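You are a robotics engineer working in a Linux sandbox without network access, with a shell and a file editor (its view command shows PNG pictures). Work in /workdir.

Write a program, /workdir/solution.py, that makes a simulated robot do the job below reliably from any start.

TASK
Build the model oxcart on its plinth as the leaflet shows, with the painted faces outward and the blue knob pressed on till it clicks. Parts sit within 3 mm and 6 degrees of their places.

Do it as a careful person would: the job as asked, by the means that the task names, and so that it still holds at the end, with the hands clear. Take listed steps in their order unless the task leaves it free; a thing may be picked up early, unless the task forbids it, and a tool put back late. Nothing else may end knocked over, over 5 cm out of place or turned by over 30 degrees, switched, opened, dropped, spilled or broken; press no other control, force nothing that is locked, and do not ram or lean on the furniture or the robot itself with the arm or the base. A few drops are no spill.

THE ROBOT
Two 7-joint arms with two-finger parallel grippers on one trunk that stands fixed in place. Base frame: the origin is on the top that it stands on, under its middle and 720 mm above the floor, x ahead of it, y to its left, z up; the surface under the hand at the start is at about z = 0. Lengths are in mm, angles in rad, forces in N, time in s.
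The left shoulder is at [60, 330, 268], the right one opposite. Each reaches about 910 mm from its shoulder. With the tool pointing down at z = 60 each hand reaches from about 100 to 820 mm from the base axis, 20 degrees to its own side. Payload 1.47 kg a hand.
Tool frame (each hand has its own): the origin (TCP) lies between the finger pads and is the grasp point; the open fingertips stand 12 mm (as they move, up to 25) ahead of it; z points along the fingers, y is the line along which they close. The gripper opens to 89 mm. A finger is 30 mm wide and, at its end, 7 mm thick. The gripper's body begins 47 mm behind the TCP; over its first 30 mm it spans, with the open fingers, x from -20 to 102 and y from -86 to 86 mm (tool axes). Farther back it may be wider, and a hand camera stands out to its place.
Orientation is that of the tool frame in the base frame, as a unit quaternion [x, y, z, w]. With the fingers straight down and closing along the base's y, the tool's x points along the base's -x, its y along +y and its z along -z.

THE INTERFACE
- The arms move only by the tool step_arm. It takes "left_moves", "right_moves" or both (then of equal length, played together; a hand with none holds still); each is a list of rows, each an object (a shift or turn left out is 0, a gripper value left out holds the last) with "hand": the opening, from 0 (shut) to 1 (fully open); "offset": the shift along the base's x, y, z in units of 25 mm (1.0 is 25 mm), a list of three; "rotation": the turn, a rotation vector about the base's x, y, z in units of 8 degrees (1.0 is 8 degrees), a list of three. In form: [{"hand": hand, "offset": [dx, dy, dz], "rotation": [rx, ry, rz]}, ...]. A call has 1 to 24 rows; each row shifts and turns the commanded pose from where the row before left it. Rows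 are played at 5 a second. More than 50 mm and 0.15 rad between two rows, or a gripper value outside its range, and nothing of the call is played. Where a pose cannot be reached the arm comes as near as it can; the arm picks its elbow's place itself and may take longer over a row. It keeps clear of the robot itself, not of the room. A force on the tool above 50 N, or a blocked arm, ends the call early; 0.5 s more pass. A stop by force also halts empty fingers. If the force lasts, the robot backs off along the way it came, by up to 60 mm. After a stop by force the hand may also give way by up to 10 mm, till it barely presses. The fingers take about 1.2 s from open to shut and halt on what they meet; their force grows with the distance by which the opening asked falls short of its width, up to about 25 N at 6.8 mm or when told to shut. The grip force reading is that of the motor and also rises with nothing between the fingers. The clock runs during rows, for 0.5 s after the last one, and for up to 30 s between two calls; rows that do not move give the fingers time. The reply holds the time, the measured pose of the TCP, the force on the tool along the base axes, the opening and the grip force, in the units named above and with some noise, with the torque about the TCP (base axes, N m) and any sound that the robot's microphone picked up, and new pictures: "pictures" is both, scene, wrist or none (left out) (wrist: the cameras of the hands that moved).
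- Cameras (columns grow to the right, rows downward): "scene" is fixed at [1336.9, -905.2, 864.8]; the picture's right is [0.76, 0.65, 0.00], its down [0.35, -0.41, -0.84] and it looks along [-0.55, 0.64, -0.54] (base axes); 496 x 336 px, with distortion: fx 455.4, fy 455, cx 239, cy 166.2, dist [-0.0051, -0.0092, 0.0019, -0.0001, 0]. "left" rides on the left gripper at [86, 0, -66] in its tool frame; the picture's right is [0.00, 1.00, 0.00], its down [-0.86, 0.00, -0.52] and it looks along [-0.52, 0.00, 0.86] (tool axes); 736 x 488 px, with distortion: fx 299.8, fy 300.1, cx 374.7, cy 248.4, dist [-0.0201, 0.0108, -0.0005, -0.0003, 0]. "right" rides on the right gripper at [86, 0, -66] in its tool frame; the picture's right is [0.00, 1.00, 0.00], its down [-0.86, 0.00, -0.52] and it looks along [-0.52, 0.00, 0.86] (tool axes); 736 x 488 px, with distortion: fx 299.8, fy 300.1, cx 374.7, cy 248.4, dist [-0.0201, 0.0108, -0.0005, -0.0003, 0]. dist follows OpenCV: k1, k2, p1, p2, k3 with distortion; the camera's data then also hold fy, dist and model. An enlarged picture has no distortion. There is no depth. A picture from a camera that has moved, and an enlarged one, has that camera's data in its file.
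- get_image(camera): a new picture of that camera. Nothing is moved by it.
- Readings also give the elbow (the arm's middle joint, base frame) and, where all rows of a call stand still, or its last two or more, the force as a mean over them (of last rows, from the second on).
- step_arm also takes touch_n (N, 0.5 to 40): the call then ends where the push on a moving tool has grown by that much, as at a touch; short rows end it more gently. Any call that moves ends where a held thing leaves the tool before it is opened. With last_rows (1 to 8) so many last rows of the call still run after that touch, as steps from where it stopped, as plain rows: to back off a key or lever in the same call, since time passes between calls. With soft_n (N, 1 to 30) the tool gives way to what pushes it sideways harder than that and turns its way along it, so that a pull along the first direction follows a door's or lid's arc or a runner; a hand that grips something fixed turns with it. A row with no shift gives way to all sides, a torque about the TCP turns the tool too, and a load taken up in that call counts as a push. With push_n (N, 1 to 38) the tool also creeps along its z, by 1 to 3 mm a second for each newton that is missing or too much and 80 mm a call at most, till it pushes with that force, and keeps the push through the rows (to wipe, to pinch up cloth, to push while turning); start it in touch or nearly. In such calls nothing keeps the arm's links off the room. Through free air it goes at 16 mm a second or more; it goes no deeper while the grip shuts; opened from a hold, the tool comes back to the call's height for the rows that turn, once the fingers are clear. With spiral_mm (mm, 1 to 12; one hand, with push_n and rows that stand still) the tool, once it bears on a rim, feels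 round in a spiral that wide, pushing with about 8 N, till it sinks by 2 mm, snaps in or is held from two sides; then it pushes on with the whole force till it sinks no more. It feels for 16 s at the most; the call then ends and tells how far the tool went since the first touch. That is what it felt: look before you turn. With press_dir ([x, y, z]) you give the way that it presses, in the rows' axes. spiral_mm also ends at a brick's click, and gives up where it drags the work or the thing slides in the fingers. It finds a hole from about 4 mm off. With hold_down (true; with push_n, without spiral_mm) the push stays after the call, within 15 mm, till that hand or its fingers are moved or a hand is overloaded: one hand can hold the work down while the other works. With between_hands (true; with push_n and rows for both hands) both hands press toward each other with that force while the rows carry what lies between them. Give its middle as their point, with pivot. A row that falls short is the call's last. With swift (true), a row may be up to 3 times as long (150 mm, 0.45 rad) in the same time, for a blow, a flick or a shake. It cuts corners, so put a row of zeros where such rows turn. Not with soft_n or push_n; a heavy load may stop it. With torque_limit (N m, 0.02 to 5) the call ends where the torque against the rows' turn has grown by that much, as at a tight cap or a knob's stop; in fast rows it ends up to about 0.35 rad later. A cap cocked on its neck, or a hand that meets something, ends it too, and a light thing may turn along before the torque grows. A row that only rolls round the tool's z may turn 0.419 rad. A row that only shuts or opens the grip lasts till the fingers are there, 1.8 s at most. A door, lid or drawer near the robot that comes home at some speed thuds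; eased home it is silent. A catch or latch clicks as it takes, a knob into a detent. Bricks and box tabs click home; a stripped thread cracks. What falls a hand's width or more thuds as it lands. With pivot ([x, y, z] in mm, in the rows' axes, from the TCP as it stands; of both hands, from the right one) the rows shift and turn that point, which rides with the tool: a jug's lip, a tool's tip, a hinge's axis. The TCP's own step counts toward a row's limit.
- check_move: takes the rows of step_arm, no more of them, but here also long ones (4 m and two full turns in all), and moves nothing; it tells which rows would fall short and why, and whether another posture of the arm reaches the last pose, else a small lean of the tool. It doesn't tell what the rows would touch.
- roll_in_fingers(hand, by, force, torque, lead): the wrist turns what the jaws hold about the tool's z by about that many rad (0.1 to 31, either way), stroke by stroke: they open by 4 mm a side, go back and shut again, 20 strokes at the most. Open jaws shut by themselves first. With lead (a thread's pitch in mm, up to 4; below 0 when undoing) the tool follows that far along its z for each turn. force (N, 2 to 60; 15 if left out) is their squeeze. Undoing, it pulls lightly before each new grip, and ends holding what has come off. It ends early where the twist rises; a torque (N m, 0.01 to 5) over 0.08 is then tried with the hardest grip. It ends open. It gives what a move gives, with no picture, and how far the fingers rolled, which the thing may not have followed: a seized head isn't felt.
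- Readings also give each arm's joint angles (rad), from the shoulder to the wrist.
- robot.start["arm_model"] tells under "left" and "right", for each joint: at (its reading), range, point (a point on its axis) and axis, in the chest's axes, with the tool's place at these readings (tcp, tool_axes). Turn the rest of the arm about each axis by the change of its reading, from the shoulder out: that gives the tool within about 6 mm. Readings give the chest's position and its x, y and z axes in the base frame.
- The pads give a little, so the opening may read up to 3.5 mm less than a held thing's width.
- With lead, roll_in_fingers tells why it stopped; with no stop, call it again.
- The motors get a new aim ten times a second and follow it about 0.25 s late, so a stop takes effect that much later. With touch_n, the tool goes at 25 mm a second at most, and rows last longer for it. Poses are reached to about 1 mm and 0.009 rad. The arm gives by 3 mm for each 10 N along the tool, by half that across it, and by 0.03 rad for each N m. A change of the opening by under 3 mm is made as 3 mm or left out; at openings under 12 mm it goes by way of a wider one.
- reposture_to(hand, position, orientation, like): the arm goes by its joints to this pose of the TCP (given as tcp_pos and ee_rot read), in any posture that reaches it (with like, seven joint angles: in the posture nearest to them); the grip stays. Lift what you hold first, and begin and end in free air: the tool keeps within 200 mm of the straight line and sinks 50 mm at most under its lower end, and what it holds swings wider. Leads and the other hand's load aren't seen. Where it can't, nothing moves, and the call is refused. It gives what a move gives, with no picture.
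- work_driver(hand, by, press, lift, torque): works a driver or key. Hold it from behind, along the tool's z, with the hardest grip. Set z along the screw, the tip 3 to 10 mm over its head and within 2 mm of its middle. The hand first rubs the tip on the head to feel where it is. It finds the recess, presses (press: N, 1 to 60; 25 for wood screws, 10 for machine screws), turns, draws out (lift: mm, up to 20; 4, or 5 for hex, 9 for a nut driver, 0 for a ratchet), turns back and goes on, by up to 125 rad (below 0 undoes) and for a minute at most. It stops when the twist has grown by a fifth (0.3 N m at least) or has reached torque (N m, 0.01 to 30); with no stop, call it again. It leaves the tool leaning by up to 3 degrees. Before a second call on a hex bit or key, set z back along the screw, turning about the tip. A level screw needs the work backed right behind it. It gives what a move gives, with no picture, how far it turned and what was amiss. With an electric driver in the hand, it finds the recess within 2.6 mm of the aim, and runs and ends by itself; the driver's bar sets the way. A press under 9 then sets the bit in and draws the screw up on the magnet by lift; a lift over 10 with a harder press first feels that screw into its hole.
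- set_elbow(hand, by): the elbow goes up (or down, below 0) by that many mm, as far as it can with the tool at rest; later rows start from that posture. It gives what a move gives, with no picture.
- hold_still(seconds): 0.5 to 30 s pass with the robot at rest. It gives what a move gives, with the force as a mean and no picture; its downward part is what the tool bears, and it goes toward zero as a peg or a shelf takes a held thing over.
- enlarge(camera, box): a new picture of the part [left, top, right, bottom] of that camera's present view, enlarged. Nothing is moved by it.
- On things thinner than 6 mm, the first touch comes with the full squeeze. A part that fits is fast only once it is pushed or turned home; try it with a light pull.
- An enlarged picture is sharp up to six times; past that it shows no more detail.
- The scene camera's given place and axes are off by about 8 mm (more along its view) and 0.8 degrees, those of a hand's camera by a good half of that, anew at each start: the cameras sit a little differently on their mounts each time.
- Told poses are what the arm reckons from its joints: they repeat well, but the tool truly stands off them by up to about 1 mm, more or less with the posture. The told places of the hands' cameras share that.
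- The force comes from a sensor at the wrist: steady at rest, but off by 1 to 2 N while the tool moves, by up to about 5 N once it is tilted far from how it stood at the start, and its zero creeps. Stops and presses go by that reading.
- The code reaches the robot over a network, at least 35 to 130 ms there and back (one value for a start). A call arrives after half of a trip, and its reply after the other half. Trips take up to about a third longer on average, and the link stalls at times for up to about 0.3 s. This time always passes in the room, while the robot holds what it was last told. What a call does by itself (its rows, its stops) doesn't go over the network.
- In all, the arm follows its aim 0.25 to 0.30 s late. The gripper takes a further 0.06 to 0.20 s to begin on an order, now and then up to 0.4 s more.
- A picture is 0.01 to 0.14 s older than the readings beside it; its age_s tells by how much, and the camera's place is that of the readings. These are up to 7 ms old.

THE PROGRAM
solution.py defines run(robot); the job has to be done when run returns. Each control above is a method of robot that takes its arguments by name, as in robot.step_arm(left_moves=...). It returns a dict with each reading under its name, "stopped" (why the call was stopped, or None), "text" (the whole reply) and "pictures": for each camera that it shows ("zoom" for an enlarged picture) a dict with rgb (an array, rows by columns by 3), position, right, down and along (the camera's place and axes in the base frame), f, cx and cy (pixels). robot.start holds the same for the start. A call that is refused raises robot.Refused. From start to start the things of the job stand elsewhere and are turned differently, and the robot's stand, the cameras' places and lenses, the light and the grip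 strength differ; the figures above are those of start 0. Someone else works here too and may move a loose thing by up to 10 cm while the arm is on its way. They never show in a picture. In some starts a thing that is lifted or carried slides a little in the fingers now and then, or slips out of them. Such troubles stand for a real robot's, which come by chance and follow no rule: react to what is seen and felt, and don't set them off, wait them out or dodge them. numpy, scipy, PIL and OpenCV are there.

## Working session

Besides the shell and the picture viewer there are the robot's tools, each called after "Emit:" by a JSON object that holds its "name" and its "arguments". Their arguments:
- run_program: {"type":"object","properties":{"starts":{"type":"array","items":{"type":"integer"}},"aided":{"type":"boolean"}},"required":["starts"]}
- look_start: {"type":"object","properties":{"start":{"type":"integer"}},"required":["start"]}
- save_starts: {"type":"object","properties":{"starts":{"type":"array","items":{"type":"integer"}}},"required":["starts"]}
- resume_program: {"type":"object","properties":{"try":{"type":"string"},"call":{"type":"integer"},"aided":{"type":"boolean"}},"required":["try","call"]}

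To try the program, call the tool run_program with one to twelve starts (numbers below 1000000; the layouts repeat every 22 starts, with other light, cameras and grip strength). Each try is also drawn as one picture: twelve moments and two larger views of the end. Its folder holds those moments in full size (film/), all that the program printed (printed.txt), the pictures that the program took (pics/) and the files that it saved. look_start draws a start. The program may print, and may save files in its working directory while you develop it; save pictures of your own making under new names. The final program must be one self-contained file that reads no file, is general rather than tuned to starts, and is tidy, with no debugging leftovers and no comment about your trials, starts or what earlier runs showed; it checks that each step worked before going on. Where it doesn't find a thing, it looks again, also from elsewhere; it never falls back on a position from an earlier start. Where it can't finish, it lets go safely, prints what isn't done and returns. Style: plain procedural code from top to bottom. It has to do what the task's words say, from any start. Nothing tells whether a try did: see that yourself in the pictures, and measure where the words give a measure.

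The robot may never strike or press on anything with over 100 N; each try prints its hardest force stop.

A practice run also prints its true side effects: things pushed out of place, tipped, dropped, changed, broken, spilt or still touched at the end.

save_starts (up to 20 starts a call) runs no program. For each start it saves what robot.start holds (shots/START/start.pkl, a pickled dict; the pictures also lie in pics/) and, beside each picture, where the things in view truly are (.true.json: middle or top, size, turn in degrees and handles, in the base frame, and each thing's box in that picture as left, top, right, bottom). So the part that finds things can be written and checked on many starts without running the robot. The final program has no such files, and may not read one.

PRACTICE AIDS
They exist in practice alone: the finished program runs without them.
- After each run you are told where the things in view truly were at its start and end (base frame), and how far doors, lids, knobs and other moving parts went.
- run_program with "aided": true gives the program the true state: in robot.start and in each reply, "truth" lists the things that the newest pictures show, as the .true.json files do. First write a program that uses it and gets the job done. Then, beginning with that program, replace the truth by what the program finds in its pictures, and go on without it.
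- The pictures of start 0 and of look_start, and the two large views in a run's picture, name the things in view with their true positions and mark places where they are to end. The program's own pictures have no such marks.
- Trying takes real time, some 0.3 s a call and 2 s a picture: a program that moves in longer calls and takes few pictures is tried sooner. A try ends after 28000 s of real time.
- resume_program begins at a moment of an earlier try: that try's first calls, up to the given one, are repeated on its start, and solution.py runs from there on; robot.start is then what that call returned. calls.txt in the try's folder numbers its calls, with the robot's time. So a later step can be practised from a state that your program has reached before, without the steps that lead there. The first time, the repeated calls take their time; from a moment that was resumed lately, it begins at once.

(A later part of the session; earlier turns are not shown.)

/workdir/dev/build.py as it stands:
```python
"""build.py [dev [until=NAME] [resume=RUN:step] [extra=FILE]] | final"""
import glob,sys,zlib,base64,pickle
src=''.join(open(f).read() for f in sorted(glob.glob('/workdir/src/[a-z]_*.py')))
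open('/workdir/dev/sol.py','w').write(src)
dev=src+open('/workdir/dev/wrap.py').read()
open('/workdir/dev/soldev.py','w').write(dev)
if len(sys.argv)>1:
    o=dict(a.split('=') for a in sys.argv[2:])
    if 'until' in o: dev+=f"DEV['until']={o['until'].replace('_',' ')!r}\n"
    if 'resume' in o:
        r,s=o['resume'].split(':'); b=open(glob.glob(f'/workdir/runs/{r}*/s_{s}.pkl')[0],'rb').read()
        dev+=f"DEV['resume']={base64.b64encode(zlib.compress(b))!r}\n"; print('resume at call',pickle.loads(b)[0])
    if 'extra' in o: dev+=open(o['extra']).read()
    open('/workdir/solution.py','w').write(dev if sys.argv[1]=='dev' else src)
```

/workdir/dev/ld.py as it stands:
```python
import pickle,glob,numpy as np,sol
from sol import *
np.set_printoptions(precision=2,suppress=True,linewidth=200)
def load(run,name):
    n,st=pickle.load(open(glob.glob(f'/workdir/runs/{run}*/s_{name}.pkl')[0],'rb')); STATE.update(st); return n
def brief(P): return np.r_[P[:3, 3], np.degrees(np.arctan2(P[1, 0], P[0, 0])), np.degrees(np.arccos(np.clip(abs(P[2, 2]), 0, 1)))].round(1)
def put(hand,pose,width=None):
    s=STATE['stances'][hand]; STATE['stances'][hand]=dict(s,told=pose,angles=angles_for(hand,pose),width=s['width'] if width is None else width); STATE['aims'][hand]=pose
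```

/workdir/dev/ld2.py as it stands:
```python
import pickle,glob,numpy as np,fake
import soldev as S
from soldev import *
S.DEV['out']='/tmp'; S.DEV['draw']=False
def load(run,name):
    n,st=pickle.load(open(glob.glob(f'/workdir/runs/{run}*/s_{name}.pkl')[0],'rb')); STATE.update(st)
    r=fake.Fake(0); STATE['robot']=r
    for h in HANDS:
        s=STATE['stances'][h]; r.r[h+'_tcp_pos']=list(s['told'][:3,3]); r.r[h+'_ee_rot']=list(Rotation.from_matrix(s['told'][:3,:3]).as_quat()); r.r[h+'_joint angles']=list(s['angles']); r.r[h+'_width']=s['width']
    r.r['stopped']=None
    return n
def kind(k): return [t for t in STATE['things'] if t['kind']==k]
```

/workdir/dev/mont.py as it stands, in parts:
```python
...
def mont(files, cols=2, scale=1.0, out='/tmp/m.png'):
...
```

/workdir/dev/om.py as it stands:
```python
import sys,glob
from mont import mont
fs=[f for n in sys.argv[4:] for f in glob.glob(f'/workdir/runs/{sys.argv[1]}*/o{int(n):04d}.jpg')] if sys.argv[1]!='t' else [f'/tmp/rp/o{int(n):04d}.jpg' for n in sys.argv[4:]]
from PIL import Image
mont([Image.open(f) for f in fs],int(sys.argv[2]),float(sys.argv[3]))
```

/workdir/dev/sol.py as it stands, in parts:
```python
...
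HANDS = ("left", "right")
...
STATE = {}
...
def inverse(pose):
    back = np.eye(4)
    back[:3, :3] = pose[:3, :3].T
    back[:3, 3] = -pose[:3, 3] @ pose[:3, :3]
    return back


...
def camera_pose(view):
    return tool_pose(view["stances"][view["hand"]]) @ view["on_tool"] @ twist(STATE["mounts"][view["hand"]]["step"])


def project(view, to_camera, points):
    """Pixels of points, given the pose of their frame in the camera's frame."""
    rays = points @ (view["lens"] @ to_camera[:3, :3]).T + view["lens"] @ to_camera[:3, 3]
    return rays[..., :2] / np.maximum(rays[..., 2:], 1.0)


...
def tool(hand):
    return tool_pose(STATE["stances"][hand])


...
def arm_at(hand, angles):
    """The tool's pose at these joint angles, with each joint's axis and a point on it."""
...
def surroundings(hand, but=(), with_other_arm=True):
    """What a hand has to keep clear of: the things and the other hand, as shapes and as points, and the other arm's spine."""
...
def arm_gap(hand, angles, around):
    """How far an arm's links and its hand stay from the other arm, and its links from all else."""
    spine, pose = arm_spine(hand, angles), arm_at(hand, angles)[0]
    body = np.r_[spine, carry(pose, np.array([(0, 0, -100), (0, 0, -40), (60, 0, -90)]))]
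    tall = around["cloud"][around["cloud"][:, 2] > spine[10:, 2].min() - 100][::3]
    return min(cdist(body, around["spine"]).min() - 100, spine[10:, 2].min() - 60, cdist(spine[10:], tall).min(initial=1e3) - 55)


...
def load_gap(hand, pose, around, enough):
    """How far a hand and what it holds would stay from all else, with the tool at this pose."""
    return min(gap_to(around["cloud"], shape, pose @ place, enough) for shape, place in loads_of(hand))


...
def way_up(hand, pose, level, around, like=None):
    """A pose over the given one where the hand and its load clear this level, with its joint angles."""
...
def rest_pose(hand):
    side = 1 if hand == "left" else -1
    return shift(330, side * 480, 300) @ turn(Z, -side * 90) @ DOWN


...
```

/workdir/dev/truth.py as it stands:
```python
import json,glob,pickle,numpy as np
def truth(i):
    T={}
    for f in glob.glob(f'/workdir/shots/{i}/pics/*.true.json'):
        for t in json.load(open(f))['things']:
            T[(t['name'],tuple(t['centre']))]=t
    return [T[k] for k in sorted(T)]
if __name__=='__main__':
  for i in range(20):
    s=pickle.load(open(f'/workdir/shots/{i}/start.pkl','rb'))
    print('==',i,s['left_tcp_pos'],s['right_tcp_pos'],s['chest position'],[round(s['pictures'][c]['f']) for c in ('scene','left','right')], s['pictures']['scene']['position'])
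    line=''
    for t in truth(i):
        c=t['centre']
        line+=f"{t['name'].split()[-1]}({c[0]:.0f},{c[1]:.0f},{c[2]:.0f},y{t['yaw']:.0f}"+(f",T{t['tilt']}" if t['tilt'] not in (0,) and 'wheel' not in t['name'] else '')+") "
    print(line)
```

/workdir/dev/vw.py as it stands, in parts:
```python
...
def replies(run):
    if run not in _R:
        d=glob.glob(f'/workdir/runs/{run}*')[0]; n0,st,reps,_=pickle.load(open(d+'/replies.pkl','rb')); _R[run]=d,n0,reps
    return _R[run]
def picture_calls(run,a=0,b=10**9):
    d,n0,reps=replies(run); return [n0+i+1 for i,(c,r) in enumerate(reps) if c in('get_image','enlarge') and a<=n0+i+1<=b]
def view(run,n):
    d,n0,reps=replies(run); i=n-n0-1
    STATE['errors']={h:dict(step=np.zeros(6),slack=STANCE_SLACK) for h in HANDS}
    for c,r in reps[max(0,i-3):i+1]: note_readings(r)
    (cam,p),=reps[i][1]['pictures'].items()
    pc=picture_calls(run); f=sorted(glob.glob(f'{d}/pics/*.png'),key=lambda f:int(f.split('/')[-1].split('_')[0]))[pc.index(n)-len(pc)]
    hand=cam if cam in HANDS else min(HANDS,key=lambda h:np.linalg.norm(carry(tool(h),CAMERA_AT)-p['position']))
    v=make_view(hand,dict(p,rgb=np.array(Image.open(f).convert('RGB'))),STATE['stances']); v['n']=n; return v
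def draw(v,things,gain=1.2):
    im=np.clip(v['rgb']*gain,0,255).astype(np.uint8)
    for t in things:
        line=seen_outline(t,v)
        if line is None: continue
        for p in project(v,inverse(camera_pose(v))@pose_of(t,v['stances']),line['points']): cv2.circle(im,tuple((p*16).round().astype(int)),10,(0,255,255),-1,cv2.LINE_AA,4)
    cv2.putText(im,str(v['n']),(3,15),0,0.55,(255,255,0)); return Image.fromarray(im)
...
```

```bash
cd /workdir/dev; python - <<'E'
from truth import *
for i in range(20):
    line=f'{i:2d} '
    for t in truth(i):
        c=t['centre']; n=t['name'].split()[-1]
        if n in('linchpin','knob','plinth','yoke'):
            line+=f"{n[:4]}({c[0]:.0f},{c[1]:.0f},{c[2]:.0f}"+(f",y{t['yaw']:.0f}" if n=='plinth' or (t['tilt'] and n!='knob') else '')+(f",T{t['tilt']}" if t['tilt'] else '')+") "
    print(line)
E
```

```text
 0 linc(664,-118,21) linc(678,-12,21) plin(472,-18,37,y88) yoke(648,186,20) 
 1 linc(652,-228,29) linc(654,-14,21) plin(490,-78,37,y92) yoke(652,184,20) 
 2 linc(534,-498,21) linc(641,-414,29) plin(482,-70,37,y90) yoke(323,420,12) 
 3 linc(576,-463,29) linc(632,-518,21) plin(512,-65,37,y-90) yoke(497,432,12) 
 4 linc(620,-469,21) linc(702,-374,21) plin(490,-15,37,y90) yoke(689,339,12) 
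 5 linc(401,-189,21) linc(592,-498,21) plin(469,-59,37,y92) yoke(659,-44,12) 
 6 linc(687,-317,21) linc(691,-122,21) plin(461,-70,37,y92) yoke(675,65,12) 
 7 linc(493,-150,9,y169,T98) linc(694,-25,21) plin(476,-12,37,y84) yoke(640,243,20) 
 8 linc(498,-493,21) linc(621,-240,29) plin(486,-81,37,y90) yoke(457,414,12) 
 9 linc(490,-518,21) linc(685,-211,21) plin(470,-89,37,y90) yoke(685,167,8,y105,T90) 
10 linc(651,-90,21) linc(679,-171,21) plin(477,-85,37,y91) yoke(588,437,12) 
11 linc(470,-503,21) linc(661,-500,21) plin(476,-54,37,y85) yoke(640,121,20) 
12 linc(663,-456,21) linc(690,-86,21) plin(475,-26,37,y89) yoke(652,212,20) 
13 linc(613,-324,29) linc(668,-128,21) plin(468,-18,37,y-89) yoke(668,13,12) 
14 linc(456,-509,21) linc(509,-211,29) plin(479,-61,37,y85) yoke(670,189,19,y59,T9) 
15 linc(329,-134,21) linc(692,-279,21) plin(485,3,37,y92) yoke(611,242,20) 
16 linc(622,-525,21) linc(688,-317,21) plin(480,-66,37,y86) yoke(638,155,20) 
17 linc(351,-142,21) linc(640,-426,29) plin(490,-15,37,y90) yoke(655,141,20) 
18 linc(448,-175,29) linc(509,-184,29) plin(492,-24,37,y90) yoke(489,469,12) 
19 linc(597,-148,9,y-18,T68) linc(675,32,21) plin(477,-12,37,y94) yoke(697,179,12) 
```

Emit:
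{"name": "save_starts", "arguments": {"starts": [20,21]}}

```text
shots/20: start.pkl, pics/000_scene.true.json, pics/000_right.true.json, pics/000_left.true.json
shots/21: start.pkl, pics/000_scene.true.json, pics/000_right.true.json, pics/000_left.true.json
```

```bash
cd /workdir/dev; python - <<'E'
from truth import *
for i in (20,21):
    line=f'{i:2d} '
    for t in truth(i):
        c=t['centre']; n=t['name'].split()[-1]
        line+=f"{n[:4]}({c[0]:.0f},{c[1]:.0f},{c[2]:.0f}"+(f",y{t['yaw']:.0f}" if n=='plinth' or (t['tilt'] and n!='knob') else '')+(f",T{t['tilt']}" if t['tilt'] else '')+") "
    print(line)
E
ls ../runs/022_start7/o02[0-9]*.jpg ../runs/022_start7/o03[0-9]*.jpg ../runs/022_start19/o03[0-9]*.jpg| xargs -n1 basename | tr '\n' ' '; grep -E 'search (pin)' ../runs/022_start7/log.txt | head -8;  grep -E 'search (pin)' ../runs/022_start19/log.txt | head -8
```

```text
20 linc(651,-429,21) linc(682,-232,21) floo(437,130,21) plin(466,-82,37,y91) yoke(629,193,20) sack(420,423,37) sack(621,343,45) side(440,238,50) side(440,282,50) gate(405,333,37) gate(505,333,37) whee(495,-438,63,y178,T90) whee(501,-267,63,y-2,T90) chas(476,-352,40) bar(559,418,6) bar(670,-108,6) 
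21 linc(455,-491,21) linc(700,-407,21) floo(423,123,21) plin(455,-84,37,y91) yoke(411,416,12) sack(558,258,45) sack(668,140,41,y-113,T14) side(430,230,50) side(431,275,50) gate(398,327,37) gate(498,323,37) whee(508,-431,63,y180,T90) whee(508,-260,63,y0,T90) chas(485,-345,40) bar(532,115,14) bar(681,1,6) 
o0307.jpg o0310.jpg o0313.jpg o0316.jpg o0338.jpg o0341.jpg o0344.jpg o0347.jpg o0353.jpg o0372.jpg o0391.jpg o0202.jpg o0204.jpg o0214.jpg o0216.jpg o0240.jpg o0243.jpg o0246.jpg o0249.jpg o0275.jpg o0278.jpg o0281.jpg o0284.jpg o0310.jpg o0313.jpg o0316.jpg o0319.jpg o0345.jpg o0348.jpg o0351.jpg o0354.jpg o0360.jpg  search pin 16 0.59[694. -24.   0. 161.   1.] 0.59[694. -25.   0. 163.   1.] 0.57[ 694.  -25.    0. -147.    1.] cpu 89
 search pin 16 0.22[ 491. -169.    7.  173.   89.] 0.22[ 490. -169.    7.  172.   89.] 0.15[ 499. -111.    6.   -8.   89.] cpu 93
 search pin 3 0.26[ 490. -169.   11.   47.   83.] 0.26[ 491. -169.    7.  173.   90.] 0.26[ 491. -169.    7.  173.   90.] cpu 95
 search pin 3 0.22[ 489. -168.    6.  170.   89.] 0.22[ 489. -168.    6.  171.   89.] 0.22[ 489. -168.    6.  171.   89.] cpu 173
 search pin 3 0.31[ 487. -168.    1.  151.   82.] 0.28[ 488. -166.   -5.  174.   69.] 0.27[ 489. -168.    6.  170.   89.] cpu 175
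 search pin 3 0.21[ 491. -169.    6.  174.   89.] 0.21[ 491. -169.    6.  174.   89.] 0.20[ 491. -169.    6.  174.   89.] cpu 230
 search pin 3 0.23[ 490. -169.    7.  172.   88.] 0.22[ 490. -169.    6.  173.   88.] 0.21[ 490. -169.    7.  173.   88.] cpu 233
 search pin 3 0.24[ 489. -169.    6.  171.   90.] 0.24[ 489. -169.    6.  171.   90.] 0.22[ 490. -169.    7.  172.   90.] cpu 280
 search pin 16 0.65[675.  32.   0. 172.   0.] 0.64[675.  32.   0. 113.   0.] 0.64[675.  32.   0.  38.   0.] cpu 89
 search pin 16 0.21[ 593. -128.    7.    8.   88.] 0.21[ 593. -127.    7.    8.   88.] 0.19[ 594. -128.    6.    7.   88.] cpu 92
 search pin 3 0.23[ 618. -117.  137.  120.   10.] 0.22[ 618. -118.  138.  -92.   12.] 0.18[ 621. -118.  135. -175.   16.] cpu 94
 search pin 3 0.24[ 594. -127.    7.    8.   84.] 0.24[ 594. -127.    7.    7.   85.] 0.22[ 594. -127.    7.    6.   84.] cpu 154
 search pin 3 0.45[ 596. -129.    1.   39.   68.] 0.45[ 596. -129.    1. -175.   67.] 0.45[ 596. -129.    1.  148.   68.] cpu 156
 search pin 3 0.24[ 596. -127.    7.    2.   86.] 0.23[ 596. -127.    7.    2.   87.] 0.23[ 596. -127.    7.    2.   86.] cpu 200
 search pin 3 0.44[ 596. -129.    1.   30.   68.] 0.42[ 596. -129.    1.   -5.   68.] 0.23[ 596. -128.    4.    2.   76.] cpu 202
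 search pin 3 0.23[ 594. -128.    7.    7.   87.] 0.21[ 593. -128.    7.    7.   87.] 0.21[ 594. -128.    7.    6.   86.] cpu 246
```

```bash
cd /workdir/dev; cat mont.py; cat > /tmp/v1.py <<'E'
from vw import *
from mont import mont
ims=[]
for run,snap,calls,spot in (('022_start7','t284',(275,281,284),(493,-150,9)),('022_start19','t285',(276,282,285),(597,-148,9))):
    load(run,snap); print(picture_calls(run,calls[0]-8,calls[-1]+1))
    for n in picture_calls(run,calls[0]-8,calls[-1])[-3:]:
        v=view(run,n); p=project(v,inverse(camera_pose(v)),np.array(spot,float))
        im=draw(v,[t for t in STATE['things'] if t['kind'] in('wheel_tray','plinth')],1.5)
        ims.append(im.crop((int(p[0])-90,int(p[1])-70,int(p[0])+90,int(p[1])+70)).resize((540,420),Image.LANCZOS))
mont(ims,3,0.9)
E
./py /tmp/v1.py
```

```text
import sys
from PIL import Image, ImageDraw
def mont(files, cols=2, scale=1.0, out='/tmp/m.png'):
    ims=[Image.open(f).convert('RGB') if isinstance(f,str) else f for f in files]
    W=max(i.size[0] for i in ims); H=max(i.size[1] for i in ims)
    rows=(len(ims)+cols-1)//cols
    o=Image.new('RGB',(W*cols,H*rows))
    for i,im in enumerate(ims):
        o.paste(im,((i%cols)*W,(i//cols)*H))
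        if isinstance(files[i],str): ImageDraw.Draw(o).text(((i%cols)*W+3,(i//cols)*H+3),files[i].split('/')[-1],fill=(255,255,0))
    if scale!=1: o=o.resize((int(o.size[0]*scale),int(o.size[1]*scale)),Image.LANCZOS)
    o.save(out)
if __name__=='__main__':
    import glob
    run=sys.argv[1]; cols=int(sys.argv[2]); scale=float(sys.argv[3])
    fs=[]
    for n in sys.argv[4:]: fs+=sorted(glob.glob(f'/workdir/runs/{run}*/pics/{int(n):03d}_*.png'))
    mont(fs,cols,scale)
[267, 271, 275, 278, 281, 284]
[270, 273, 276, 279, 282, 285]
```

View /tmp/m.png

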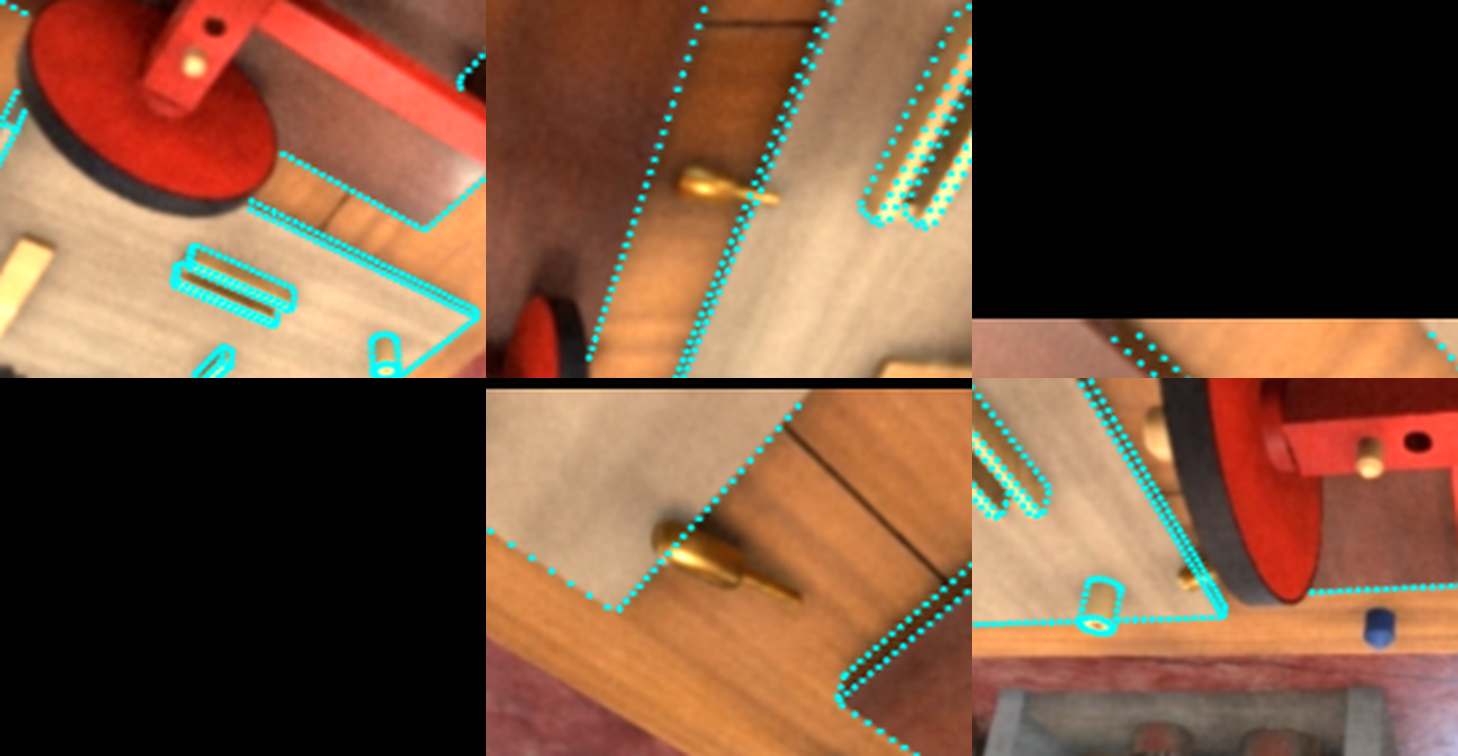

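```bash
cd /workdir; dev/ev 022_start5 100 | head -24; dev/lg 022_start5 312 329 190
```

```text
== chassis call 50 cpu 94
 take chassis right [397 -345.2 26.2 -0 0] tool [439 -345.2 41.2 -0 0] cost 0.00 open 34 cpu 95
 confirm chassis [-0.07 -0.38 -0.32 0.16 0.18 0.02] [-0.07 -0.38 -0.32 0.16 0.18 0.02] [0.98 0.83 842]
== left wheel call 88 cpu 97
 take wheel right [508 -430.1 63 -179.8 0.3] tool [507.9 -430.4 119.9 0.2 0.3] cost 0.14 open 29.4 cpu 98
 TROUBLE 143 the right hand does not reach its place
== left wheel call 146 cpu 102
 TROUBLE 177 the wheel slipped out of the fingers
== left wheel call 203 cpu 110
 take wheel left [417 31.8 53 0.7 19.3] tool [435.4 12.8 107.9 -174.2 25.8] cost 1.42 open 23.4 cpu 112
 put_down wheel
 TROUBLE 216 there is no free spot for the wheel
== left wheel call 218 cpu 113
 confirm left wheel [0.1 0.84 -1.06 0.51 -0.15 -0.3] [0.1 0.84 -1.06 0.51 -0.15 -0.3] [0.96 0.8 517]
== right wheel call 242 cpu 115
 take pin right [400.9 -189.5 0.2 -61.9 0.8] tool [401.4 -189 43.1 -121.9 0.8] cost 0.54 open 30.8 cpu 116
 put_down pin
 take wheel right [507.6 -259.7 62.7 0.3 0.2] tool [507.7 -259.6 119.6 0.3 0.2] cost 0.19 open 29.4 cpu 118
 confirm right wheel [-0.18 0.29 -0.93 -0.04 -0.16 0.03] [-0.18 0.29 -0.93 -0.04 -0.16 0.03] [0.96 0.84 639]
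== left pin call 304 cpu 120
 take pin right [438.4 -332.1 8 -0.3 0.4] tool [431.9 -335.7 58.9 -150.3 0.4] cost 4.13 open 30.8 cpu 140
 TROUBLE 322 there is no clear way for the left hand
 TROUBLE 327 the pin or the cart has shifted
== left pin call 329 cpu 142
 313 step3 t12 r[431.5 -335.5 87.9 -150.3 0.4] w30.8 F[0 0.2 0.2] 
 314 step11 t6 r[432.1 -335.2 58.5 -150.3 0.3] w30.8 F[-0.2 0.1 0] 
 315 step1 r[432.1 -335.2 58.6 -150.3 0.3] w12.4 F[-0.2 0.2 0.2] 
 317 step7 t12 r[431.8 -335 98.5 -150.3 0.3] w12.4 F[-0.2 -0.1 -0.4] 
 318 step24 r[424.5 -219.3 139.1 -69.6 0.4] w12.4 F[-0.1 0.3 -0.3] 
 319 step24 r[417.4 -99.9 197.2 14.7 0.3] w12.4 F[0 0 -0.2] 
 320 step23 r[410.3 15.8 198.2 95.5 0.2] w12.4 F[0.1 0.2 -0.3] 
 321 step4 t12 r[410.2 15.5 153.3 95.4 0.2] w12.4 F[-0.2 0.2 -0.1] 
 322 step1 t12 r[409.6 13.2 153.5 95.4 0.5] w12.4 F[-0.2 0.3 0] 
 TROUBLE 322 there is no clear way for the left hand
 323 repo l[543.8 82.6 295.7 29.9 35] w88.4 F[0.2 0.1 0.5] 
 fit [325, 327] plinth[0.1 -0.1 -0 -0 -0.1 0][0.83 0.67 190] pin[-0.4 -0.6 0.9 0.1 -0.4 0][0.92 0.56 70]
 TROUBLE 327 the pin or the cart has shifted
 329 step6 t12 r[409.2 13.1 213.5 95.4 0.5] w12.4 F[-0.3 0.2 -0.3] 
== left pin call 329 cpu 142
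 put_down pin
```

```bash
cd /workdir; for s in 6 9 10; do echo "#### $s"; dev/ev 022_start$s 100 | grep -B2 -A3 -m2 TROUBLE | head -9; done; echo "#### 13"; dev/ev 022_start13 100 | grep -E 'confirm|TROUBLE|put' | head -22; dev/ev 022_start13 100 | grep -A2 'yoke call' | head -3
```

```text
#### 6
== left pin call 163 cpu 103
 take pin right [691.4 -122.5 0.5 145.2 0.3] tool [696.3 -133.1 49.1 115.2 14.7] cost 2.29 open 30.8 cpu 115
 TROUBLE 163 there is no clear way for the left hand
== left pin call 166 cpu 115
 take pin right [691.4 -122.5 0.5 145.2 0.3] tool [696.3 -133.1 49.1 115.2 14.7] cost 2.29 open 30.8 cpu 128
 confirm left pin [-0.43 0.25 0.5 0.61 1.37 -0.06] [-0.43 0.25 0.5 0.61 1.37 -0.06] [0.81 0.64 68]
--
 take bar left [551 154.8 8 -180 0.2] tool [551 154.8 36.2 -90 0.2] cost 1.01 open 34 cpu 138
 put_down bar
#### 9
== left pin call 163 cpu 101
 take pin right [489.6 -519.3 -0.1 92.9 0.8] tool [484.5 -529.3 48.6 -117.1 14.2] cost 2.35 open 30.8 cpu 114
 TROUBLE 163 there is no clear way for the left hand
== left pin call 166 cpu 114
 take pin right [489.6 -519.3 -0.1 92.9 0.8] tool [484.5 -529.3 48.6 -117.1 14.2] cost 2.35 open 30.8 cpu 126
 TROUBLE 181 there is no clear way for the left hand
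 confirm left pin [0.31 -0.11 0.04 -0.8 -2.38 -0.71] [0.31 -0.11 0.04 -0.8 -2.38 -0.71] [0.93 0.8 87]
== right pin call 208 cpu 131
 take pin right [685.3 -211.7 0.2 -147.1 0.3] tool [691.5 -221.7 48.7 123 14.8] cost 2.09 open 30.8 cpu 138
#### 10
== left pin call 163 cpu 101
 take pin right [650.9 -90 0.4 72.7 0.5] tool [658.8 -98.5 49 132.7 14.5] cost 2.33 open 30.8 cpu 117
 TROUBLE 163 there is no clear way for the left hand
== left pin call 166 cpu 118
 take pin right [650.9 -90 0.4 72.7 0.5] tool [658.8 -98.5 49 132.7 14.5] cost 2.33 open 30.8 cpu 133
 confirm left pin [0.08 -0.1 0.42 0.39 -2.54 -0.29] [0.08 -0.1 0.42 0.39 -2.54 -0.29] [0.84 0.56 64]
--
 take bar left [550.5 154.8 8 0.1 0.4] tool [550.7 154.8 36.2 90.1 0.4] cost 1.03 open 34 cpu 146
 put_down bar
#### 13
 confirm chassis [-0.27 -0.36 -0.64 -0.24 0.12 0.35] [-0.27 -0.36 -0.64 -0.24 0.12 0.35] [0.99 0.82 774]
 confirm left wheel [-0.18 1.28 -0.86 0.15 0.08 -0.27] [-0.18 1.28 -0.86 0.15 0.08 -0.27] [0.95 0.82 524]
 TROUBLE 127 there is no clear way for the left hand
 confirm right wheel [-0.73 0.04 -1.12 -0.16 -0.07 -0.58] [-0.73 0.04 -1.12 -0.16 -0.07 -0.58] [0.96 0.76 393]
 confirm left pin [0.19 -0.37 0.17 0.15 -2.76 -0.13] [0.19 -0.37 0.17 0.15 -2.76 -0.13] [0.9 0.7 88]
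 confirm right pin [-0.63 0.19 0.44 -0.59 4.35 0.06] [-0.63 0.19 0.44 -0.59 4.35 0.06] [0.93 0.74 88]
 confirm floor [-0.51 0.3 0.54 -0.31 0.07 -0.18] [-0.51 0.3 0.54 -0.31 0.07 -0.18] [0.93 0.84 496]
 confirm left side [0.41 0.49 0.57 -0.38 -0.09 -0.02] [0.41 0.49 0.57 -0.38 -0.09 -0.02] [0.96 0.8 684]
 confirm right side [-0.54 0.16 0.56 -0.16 -0.03 0.08] [-0.54 0.16 0.56 -0.16 -0.03 0.08] [0.99 0.67 592]
 confirm front gate [-0.91 -0.99 -0.08 0.03 1.87 0.11] [-0.91 -0.99 -0.08 0.03 1.87 0.11] [0.81 0.57 129]
 TROUBLE 456 there is no clear way for the right hand
 confirm rear gate [4.35 -0.99 -0.16 0.19 -3.69 0.14] [0 0 0 0 0 0] [0.82 0.57 128]
 confirm front sack [-1.52 -0.82 -0.46 -0.59 0.17 -0.24] [-1.52 -0.82 -0.46 -0.59 0.17 -0.24] [0.85 0.35 233]
 confirm rear sack [0.22 -1.23 -0.38 -0.41 0.14 -0.03] [0.22 -1.23 -0.38 -0.41 0.14 -0.03] [0.84 0.41 215]
 confirm front bar [0.62 -0.44 0.48 0.08 -1.04 -0.07] [0.62 -0.44 0.48 0.08 -1.04 -0.07] [0.99 0.9 284]
 confirm rear bar [-0.19 0.5 0.38 -0.01 1.23 0.22] [-0.19 0.5 0.38 -0.01 1.23 0.22] [0.99 0.92 284]
 TROUBLE 632 there is no clear way for the left hand
 TROUBLE 633 there is no clear way for the left hand
 TROUBLE 637 there is no clear way for the right hand
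 TROUBLE 638 there is no clear way for the right hand
 TROUBLE 639 there is no clear way for the right hand
 TROUBLE 640 there is no clear way for the right hand
== yoke call 631 cpu 183
 take yoke left [668 14 -0.4 -161.1 0.5] tool [667.7 14 35.6 108.9 0.5] cost 1.38 open 33.4 cpu 186
 TROUBLE 632 there is no clear way for the left hand
```

```bash
cd /workdir/dev; cat fake.py; nproc; free -g | head -2; cat py; ls ../runs | tr '\n' ' '; python - <<'E'
from truth import *
for t in truth(0): print(t['name'],t['centre'],t['size'],t['yaw'],t['tilt'],[k for k in t if k not in('name','centre','size','yaw','tilt','foot_top_z','box')])
E
```

```text
"""kinematic stand-in robot for dry runs of the motion code"""
import os; os.system('python /workdir/dev/build.py')
import soldev as S, pickle, numpy as np
from scipy.spatial.transform import Rotation as R
class Fake:
    class Refused(Exception): pass
    def __init__(s,i):
        s.start=pickle.load(open(f'/workdir/shots/{i}/start.pkl','rb')); s.r={k:v for k,v in s.start.items()}; s.r['text']=''
    def pose(s,h):
        T=S.shift(*s.r[h+'_tcp_pos']); T[:3,:3]=R.from_quat(s.r[h+'_ee_rot']).as_matrix(); return T
    def put(s,h,T,q):
        s.r[h+'_tcp_pos']=list(T[:3,3]); s.r[h+'_ee_rot']=list(R.from_matrix(T[:3,:3]).as_quat())
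        a=S.angles_for(h,T,np.array(q)); 
        if a is None: print('NO IK',h,T[:3,3])
        else: s.r[h+'_joint angles']=list(a)
    def step_arm(s,**k):
        for h in S.HANDS:
            for row in k.get(h+'_moves',[]):
                T=s.pose(h); T[:3,3]+=25*np.array(row.get('offset',[0,0,0])); T[:3,:3]=R.from_rotvec(np.radians(8)*np.array(row.get('rotation',[0,0,0]))).as_matrix()@T[:3,:3]
                s.put(h,T,s.r[h+'_joint angles'])
                if 'hand' in row: s.r[h+'_width']=max(row['hand']*88.8,S.DEV.get('w',0) if row['hand']==0 else 0)
        return dict(s.r)
    def reposture_to(s,hand,position,orientation,like):
        T=S.shift(*position); T[:3,:3]=R.from_quat(orientation).as_matrix(); s.put(hand,T,like); return dict(s.r)
    def hold_still(s,seconds): return dict(s.r)
    def get_image(s,camera): return dict(s.r)
2
               total        used        free      shared  buff/cache   available
Mem:               3           0           3           0           0           3
#!/bin/bash
PYTHONPATH=/workdir/dev:$PYTHONPATH OMP_NUM_THREADS=1 exec python "$@"
002_start8 003_start0 004_start0 005_start9 006_start0 006_start1 006_start13 006_start14 006_start19 006_start2 006_start3 006_start4 006_start7 006_start9 007_start0 008_start0 009_start0 010_start0 011_start0 012_start0 013_start0 014_start0 015_start0 016_start0 017_start0 018_start0 019_start0 020_start1 020_start3 020_start4 021_start1 022_start10 022_start13 022_start14 022_start19 022_start2 022_start3 022_start5 022_start6 022_start7 022_start9 brass linchpin [664.0, -118.0, 21.0] [13.0, 13.0, 41.0] -145.0 0 []
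brass linchpin [678.0, -12.0, 21.0] [13.0, 13.0, 41.0] -22.0 0 []
cart floor [447.0, 161.0, 21.0] [104.0, 150.0, 10.0] 90.0 0 []
dark plinth [472.0, -18.0, 37.0] [200.0, 260.0, 73.0] 88.0 0 []
green yoke [648.0, 186.0, 20.0] [134.0, 16.0, 24.0] 90.0 0 []
little coffee sack [454.0, 473.0, 37.0] [48.0, 48.0, 74.0] -59.0 0 []
little coffee sack [603.0, 411.0, 40.0] [48.0, 48.0, 74.0] -154.0 13 []
painted cart side [450.0, 268.0, 50.0] [16.0, 144.0, 80.0] -90.0 0 []
painted cart side [450.0, 313.0, 50.0] [16.0, 144.0, 80.0] 90.0 0 []
painted end gate [414.0, 363.0, 37.0] [78.0, 6.0, 57.0] -180.0 0 []
painted end gate [514.0, 364.0, 37.0] [78.0, 6.0, 57.0] -180.0 0 []
painted wheel [507.0, -202.0, 63.0] [111.0, 111.0, 24.0] 2.0 90 []
painted wheel [513.0, -373.0, 63.0] [111.0, 111.0, 24.0] -178.0 90 []
red chassis [488.0, -289.0, 40.0] [198.0, 199.0, 47.0] 92.0 0 []
yellow tie bar [561.0, 186.0, 14.0] [108.0, 16.0, 12.0] 90.0 0 []
yellow tie bar [603.0, 186.0, 14.0] [108.0, 16.0, 12.0] 90.0 0 []
```

```bash
cd /workdir/dev; python build.py; cat > /tmp/w1.py <<'E'
from ld import *
def why(run,snap,hand,goal=None):
    load(run,snap); around=surroundings(hand); goal=rest_pose(hand) if goal is None else goal
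    print(run,snap,*[(h,brief(tool(h)),STATE['stances'][h]['angles']) for h in HANDS],sep='\n ')
    now=STATE['stances'][hand]['angles']
    print(' gap now',load_gap(hand,tool(hand),around,50),arm_gap(hand,now,around))
    for level in (100,150,200,270,350):
        st=[way_up(hand,tool(hand),level,around,now),way_up(hand,goal,level,around)]
        print(' ',level,[s is not None and brief(s[0]) for s in st],end=' ')
        if all(st):
            qs=np.linspace(st[0][1],st[1][1],12)
            print(np.round([load_gap(hand,arm_at(hand,q)[0],around,50) for q in qs]).min(),np.round([arm_gap(hand,q,around) for q in qs]))
        else: print()
why('022_start6','t163','left')
why('022_start13','t632','left')
E
./py /tmp/w1.py; cd ..; dev/ev 022_start9 100 | grep -A8 'right pin call' | head -9; dev/lg 022_start9 208 223 150
```

```text
== right pin call 208 cpu 131
 take pin right [685.3 -211.7 0.2 -147.1 0.3] tool [691.5 -221.7 48.7 123 14.8] cost 2.09 open 30.8 cpu 138
 TROUBLE 208 there is no clear way for the left hand
== right pin call 209 cpu 138
 take pin right [685.3 -211.7 0.2 -147.1 0.3] tool [691.5 -221.7 48.7 123 14.8] cost 2.09 open 30.8 cpu 145
 TROUBLE 209 there is no clear way for the left hand
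== right pin call 210 cpu 145
 take pin right [685.3 -211.7 0.2 -147.1 0.3] tool [691.5 -221.7 48.7 123 14.8] cost 2.09 open 30.8 cpu 152
 TROUBLE 210 there is no clear way for the left hand
== right pin call 209 cpu 138
 take pin right [685.3 -211.7 0.2 -147.1 0.3] tool [691.5 -221.7 48.7 123 14.8] cost 2.09 open 30.8 cpu 145
 TROUBLE 209 there is no clear way for the left hand
== right pin call 210 cpu 145
 take pin right [685.3 -211.7 0.2 -147.1 0.3] tool [691.5 -221.7 48.7 123 14.8] cost 2.09 open 30.8 cpu 152
 TROUBLE 210 there is no clear way for the left hand
== right pin call 211 cpu 152
 take pin right [685.3 -211.7 0.2 -147.1 0.3] tool [691.5 -221.7 48.7 123 14.8] cost 2.09 open 30.8 cpu 159
 TROUBLE 211 there is no clear way for the left hand
== right pin call 212 cpu 159
 take pin right [685.3 -211.7 0.2 -147.1 0.3] tool [691.5 -221.7 48.7 123 14.8] cost 2.09 open 30.8 cpu 166
 TROUBLE 212 there is no clear way for the left hand
== right pin call 213 cpu 166
 take pin right [685.3 -211.7 0.2 -147.1 0.3] tool [691.5 -221.7 48.7 123 14.8] cost 2.09 open 30.8 cpu 173
 TROUBLE 213 there is no clear way for the left hand
== right pin call 214 cpu 173
 take pin right [685.3 -211.7 0.2 -147.1 0.3] tool [691.5 -221.7 48.7 123 14.8] cost 2.09 open 30.8 cpu 180
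 TROUBLE 214 there is no clear way for the left hand
== right pin call 215 cpu 181
 take pin right [685.3 -211.7 0.2 -147.1 0.3] tool [691.5 -221.7 48.7 123 14.8] cost 2.09 open 30.8 cpu 187
 TROUBLE 215 there is no clear way for the left hand
== right pin call 216 cpu 188
 take pin right [685.3 -211.7 0.2 -147.1 0.3] tool [691.5 -221.7 48.7 123 14.8] cost 2.09 open 30.8 cpu 193
 TROUBLE 216 there is no clear way for the left hand
== right pin call 217 cpu 194
 take pin right [685.3 -211.7 0.2 -147.1 0.3] tool [691.5 -221.7 48.7 123 14.8] cost 2.09 open 30.8 cpu 200
 TROUBLE 217 there is no clear way for the left hand
== right pin call 218 cpu 201
 take pin right [685.3 -211.7 0.2 -147.1 0.3] tool [691.5 -221.7 48.7 123 14.8] cost 2.09 open 30.8 cpu 207
 TROUBLE 218 there is no clear way for the left hand
== right pin call 219 cpu 207
 take pin right [685.3 -211.7 0.2 -147.1 0.3] tool [691.5 -221.7 48.7 123 14.8] cost 2.09 open 30.8 cpu 214
 TROUBLE 219 there is no clear way for the left hand
 TROUBLE 219 there is no clear way for the left hand
 220 repo r[329.6 -480 299.9 90 0.1] w60.4 F[0.2 0.1 0.5] 
 221 repo l[329.8 480.1 299.7 -90 0.4] w88.9 F[0.6 0.4 -0.1] Traceback (most recent call last):
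  File "/tmp/w1.py", line 14, in <module>
    why('022_start6','t163','left')
    ~~~^^^^^^^^^^^^^^^^^^^^^^^^^^^^
  File "/tmp/w1.py", line 3, in why
    load(run,snap); around=surroundings(hand); goal=rest_pose(hand) if goal is None else goal
    ~~~~^^^^^^^^^^
  File "/workdir/dev/ld.py", line 5, in load
    n,st=pickle.load(open(glob.glob(f'/workdir/runs/{run}*/s_{name}.pkl')[0],'rb')); STATE.update(st); return n
                          ~~~~~~~~~~~~~~~~~~~~~~~~~~~~~~~~~~~~~~~~~~~~~~~^^^
IndexError: list index out of range
```

```bash
cd /workdir/dev; sed -i "s/why('022_start6','t163','left')/why('022_start6','left_pin','left'); why('022_start9','right_pin','left')/; s/why('022_start13','t632','left')/why('022_start13','yoke','left');why('022_start13','yoke','right')/" /tmp/w1.py; sed -i 's#runs/{run}\*/s_#runs/{run}/s_#' ld.py ld2.py; sed -i "s#runs/{run}\*')#runs/{run}')#" vw.py; sed -i 's#runs/{sys.argv\[1\]}\*/o#runs/{sys.argv[1]}/o#' om.py; sed -i 's#runs/{r}\*/s_#runs/{r}/s_#' build.py;  ./py /tmp/w1.py; ./lg 022_start13 629 660 150
```

```text
022_start6
 left_pin
 ('left', array([414. , -78.9, 228.8,  89.9,  35.1]), array([0.56, 0.01, 0.17, 2.18, 0.77, 0.66, 1.75]))
 ('right', array([ 415.4, -138.9,  184.4, -178.8,    0.4]), array([ 0.48, -0.17,  0.01,  2.35,  0.01,  0.95, -2.68]))
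 gap now 4.564901706926719 10.707456382593975
  100 [array([414. , -78.9, 228.8,  89.9,  35.1]), array([330., 480., 300., -90.,   0.])] 5.0 [ 11.  48.  95. 146. 198. 235. 244. 218. 178. 143. 113.  90.]
  150 [array([414. , -78.9, 228.8,  89.9,  35.1]), array([330., 480., 300., -90.,   0.])] 5.0 [ 11.  48.  95. 146. 198. 235. 244. 218. 178. 143. 113.  90.]
  200 [array([414. , -78.9, 228.8,  89.9,  35.1]), array([330., 480., 300., -90.,   0.])] 5.0 [ 11.  48.  95. 146. 198. 235. 244. 218. 178. 143. 113.  90.]
  270 [array([414. , -78.9, 288.8,  89.9,  35.1]), array([330., 480., 300., -90.,   0.])] 5.0 [-15.  37.  93. 148. 203. 237. 244. 220. 184. 145. 113.  90.]
  350 [array([414. , -78.9, 368.8,  89.9,  35.1]), array([330., 480., 362., -90.,   0.])] 13.0 [  4.  54. 106. 159. 213. 244. 251. 241. 205. 174. 147. 125.]
022_start9
 right_pin
 ('left', array([285.8,  74.4, 294.2, 150. ,  34.8]), array([ 0.98, -0.93, -0.01,  2.79, -0.39,  0.76, -2.48]))
 ('right', array([418.3,  24.7, 177.8,  90.6,  15.5]), array([ 0.28,  0.39,  0.68,  1.75, -0.42,  1.33, -0.48]))
 gap now 15.87973867962134 46.14761003544308
  100 [array([285.8,  74.4, 294.2, 150. ,  34.8]), array([330., 480., 300., -90.,   0.])] 7.0 [ 46.  29.  26.  41.  69.  92. 122. 149. 177. 153. 119.  91.]
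  150 [array([285.8,  74.4, 294.2, 150. ,  34.8]), array([330., 480., 300., -90.,   0.])] 7.0 [ 46.  29.  26.  41.  69.  92. 122. 149. 177. 153. 119.  91.]
  200 [array([285.8,  74.4, 294.2, 150. ,  34.8]), array([330., 480., 300., -90.,   0.])] 7.0 [ 46.  29.  26.  41.  69.  92. 122. 149. 177. 153. 119.  91.]
  270 [array([285.8,  74.4, 294.2, 150. ,  34.8]), array([330., 480., 300., -90.,   0.])] 7.0 [ 46.  29.  26.  41.  69.  92. 122. 149. 177. 153. 119.  91.]
  350 [array([285.8,  74.4, 368.7, 150. ,  34.8]), array([330., 480., 362., -90.,   0.])] 14.0 [ 34.  23.  31.  52.  81. 116. 137. 162. 190. 182. 155. 126.]
022_start13
 yoke
 ('left', array([455.7,  16.4, 235.1,  91.1,   0.6]), array([ 0.52,  0.11,  0.17,  1.89, -0.03,  1.14,  2.29]))
 ('right', array([ 456.5, -110.9,  326.1,  -89.8,   35. ]), array([ 0.2 , -0.25,  0.04,  2.14,  0.66,  1.17,  1.56]))
 gap now 47.04931756118484 73.87346348301347
  100 [array([455.7,  16.4, 235.1,  91.1,   0.6]), array([330., 480., 300., -90.,   0.])] 47.0 [ 75. 122. 173. 225. 274. 285. 290. 251. 214. 182. 155. 136.]
  150 [array([455.7,  16.4, 235.1,  91.1,   0.6]), array([330., 480., 300., -90.,   0.])] 47.0 [ 75. 122. 173. 225. 274. 285. 290. 251. 214. 182. 155. 136.]
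  200 [array([455.7,  16.4, 235.1,  91.1,   0.6]), array([330., 480., 300., -90.,   0.])] 47.0 [ 75. 122. 173. 225. 274. 285. 290. 251. 214. 182. 155. 136.]
  270 [array([455.7,  16.4, 291.2,  91.1,   0.6]), array([330., 480., 300., -90.,   0.])] 50.0 [ 70. 123. 175. 227. 277. 286. 292. 254. 218. 187. 157. 136.]
  350 [array([455.7,  16.4, 371.2,  91.1,   0.6]), array([330. , 480. , 370.8, -90. ,   0. ])] 50 [104. 149. 196. 245. 282. 285. 291. 283. 252. 223. 197. 170.]
022_start13
 yoke
 ('left', array([455.7,  16.4, 235.1,  91.1,   0.6]), array([ 0.52,  0.11,  0.17,  1.89, -0.03,  1.14,  2.29]))
 ('right', array([ 456.5, -110.9,  326.1,  -89.8,   35. ]), array([ 0.2 , -0.25,  0.04,  2.14,  0.66,  1.17,  1.56]))
 gap now 39.391467420084815 50.61078002624723
  100 [array([ 456.5, -110.9,  326.1,  -89.8,   35. ]), array([ 330., -480.,  300.,   90.,    0.])] 39.0 [ 51.  86. 122. 157. 191. 225. 258. 272. 285. 302. 324. 352.]
  150 [array([ 456.5, -110.9,  326.1,  -89.8,   35. ]), array([ 330., -480.,  300.,   90.,    0.])] 39.0 [ 51.  86. 122. 157. 191. 225. 258. 272. 285. 302. 324. 352.]
  200 [array([ 456.5, -110.9,  326.1,  -89.8,   35. ]), array([ 330., -480.,  300.,   90.,    0.])] 39.0 [ 51.  86. 122. 157. 191. 225. 258. 272. 285. 302. 324. 352.]
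  270 [array([ 456.5, -110.9,  326.1,  -89.8,   35. ]), array([ 330., -480.,  300.,   90.,    0.])] 39.0 [ 51.  86. 122. 157. 191. 225. 258. 272. 285. 302. 324. 352.]
  350 [array([ 456.5, -110.9,  368.9,  -89.8,   35. ]), array([ 330., -480.,  362.,   90.,    0.])] 39.0 [ 50.  85. 119. 154. 188. 222. 256. 277. 291. 308. 330. 357.]
 fit [629, 631] plinth[-0 -0 0 -0 0 0][0.88 0.58 170] bar[-0.1 -0.1 -0.4 -0.2 -1.2 0.1][0.99 0.92 284]
 confirm rear bar [-0.19 0.5 0.38 -0.01 1.23 0.22] [-0.19 0.5 0.38 -0.01 1.23 0.22] [0.99 0.92 284]
== yoke call 631 cpu 183
 take yoke left [668 14 -0.4 -161.1 0.5] tool [667.7 14 35.6 108.9 0.5] cost 1.38 open 33.4 cpu 186
 632 repo r[330.2 -480.2 299.4 90 0.2] w88.8 F[-0.1 -0.6 0.2] 
 TROUBLE 632 there is no clear way for the left hand
== yoke call 633 cpu 187
 take yoke left [668 14 -0.4 -161.1 0.5] tool [667.7 14 35.6 -71.1 0.5] cost 1.38 open 33.4 cpu 190
 TROUBLE 633 there is no clear way for the left hand
== yoke call 634 cpu 191
 take yoke right [668 14 -0.4 -161.1 0.5] tool [678.1 -16.3 31.7 -71.1 0.5] cost 1.66 open 33.4 cpu 194
 635 repo l[330 479.8 300.1 -89.9 0.2] w60.4 F[0.4 0.2 -0.4] 
 636 step1 r[330.4 -480 299.5 90 0.2] w60.0 F[-0.1 -0.6 0.2] 
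 TROUBLE 637 there is no clear way for the right hand
== yoke call 638 cpu 195
 take yoke right [668 14 -0.4 -161.1 0.5] tool [678.1 -16.3 31.7 108.9 0.5] cost 1.66 open 33.4 cpu 199
 TROUBLE 638 there is no clear way for the right hand
== yoke call 639 cpu 200
 take yoke right [668 14 -0.4 -161.1 0.5] tool [658.7 40.3 30.9 109.1 14.8] cost 2.51 open 33.4 cpu 208
 TROUBLE 639 there is no clear way for the right hand
== yoke call 640 cpu 209
 take yoke right [668 14 -0.4 -161.1 0.5] tool [658.7 40.3 30.9 -70.9 14.8] cost 2.52 open 33.4 cpu 217
 TROUBLE 640 there is no clear way for the right hand
== yoke call 641 cpu 218
 take yoke left [668 14 -0.4 -161.1 0.5] tool [667.7 14 35.6 108.9 0.5] cost 3.38 open 33.4 cpu 229
 TROUBLE 641 there is no clear way for the left hand
== yoke call 642 cpu 230
 take yoke left [668 14 -0.4 -161.1 0.5] tool [667.7 14 35.6 -71.1 0.5] cost 3.38 open 33.4 cpu 242
 TROUBLE 642 there is no clear way for the left hand
== yoke call 643 cpu 243
 take yoke right [668 14 -0.4 -161.1 0.5] tool [678.1 -16.3 31.7 -71.1 0.5] cost 3.66 open 33.4 cpu 255
 TROUBLE 643 there is no clear way for the right hand
== yoke call 644 cpu 256
 take yoke right [668 14 -0.4 -161.1 0.5] tool [678.1 -16.3 31.7 108.9 0.5] cost 3.66 open 33.4 cpu 269
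 TROUBLE 644 there is no clear way for the right hand
== yoke call 645 cpu 270
 take yoke right [668 14 -0.4 -161.1 0.5] tool [678.7 -18.1 33 109.2 29.8] cost 3.58 open 33.4 cpu 282
 646 repo r[687.4 -45.1 125.9 109.4 29.6] w60.0 F[-0.2 -0.7 0.2] 
 647 step2 t12 r[687.2 -45 81.4 109.4 29.6] w60.0 F[0 -0.6 0.1] 
 fit [649] yoke[0.6 -0.4 0.8 -0.5 -0.1 0.1][0.98 0.94 154]
 650 step1 r[687.3 -45.1 81.2 109.4 30] w32.8 F[-0 -0.6 0.3] 
 652 step3 t12 r[683.4 -33.1 61 109.4 30.4] w32.8 F[-0.1 -1 0.3] 
 653 step11 t6 r[679.6 -19.5 36.2 109.3 30.4] w32.8 F[-0.1 -0.8 0.2] 
 654 step5 t12 r[687.4 -44.3 80.8 109.2 30.4] w32.8 F[-0.3 -0.7 0.2] 
 TROUBLE 654 the yoke did not come between the fingers
 656 step2 r[688.4 -44.7 128.5 109.2 30.4] w32.8 F[0.1 -0.8 -0.2] 
 657 repo r[329.4 -479.7 299.8 90.2 0.3] w32.8 F[0 -0.5 0.2] 
 658 step1 l[330.2 479.7 300.1 -89.8 0.1] w88.8 F[0.6 0.2 -0.3] 
 660 repo l[659.8 17.4 237.9 -90.2 4.8] w88.8 F[0.4 0.4 -0.2] 
```

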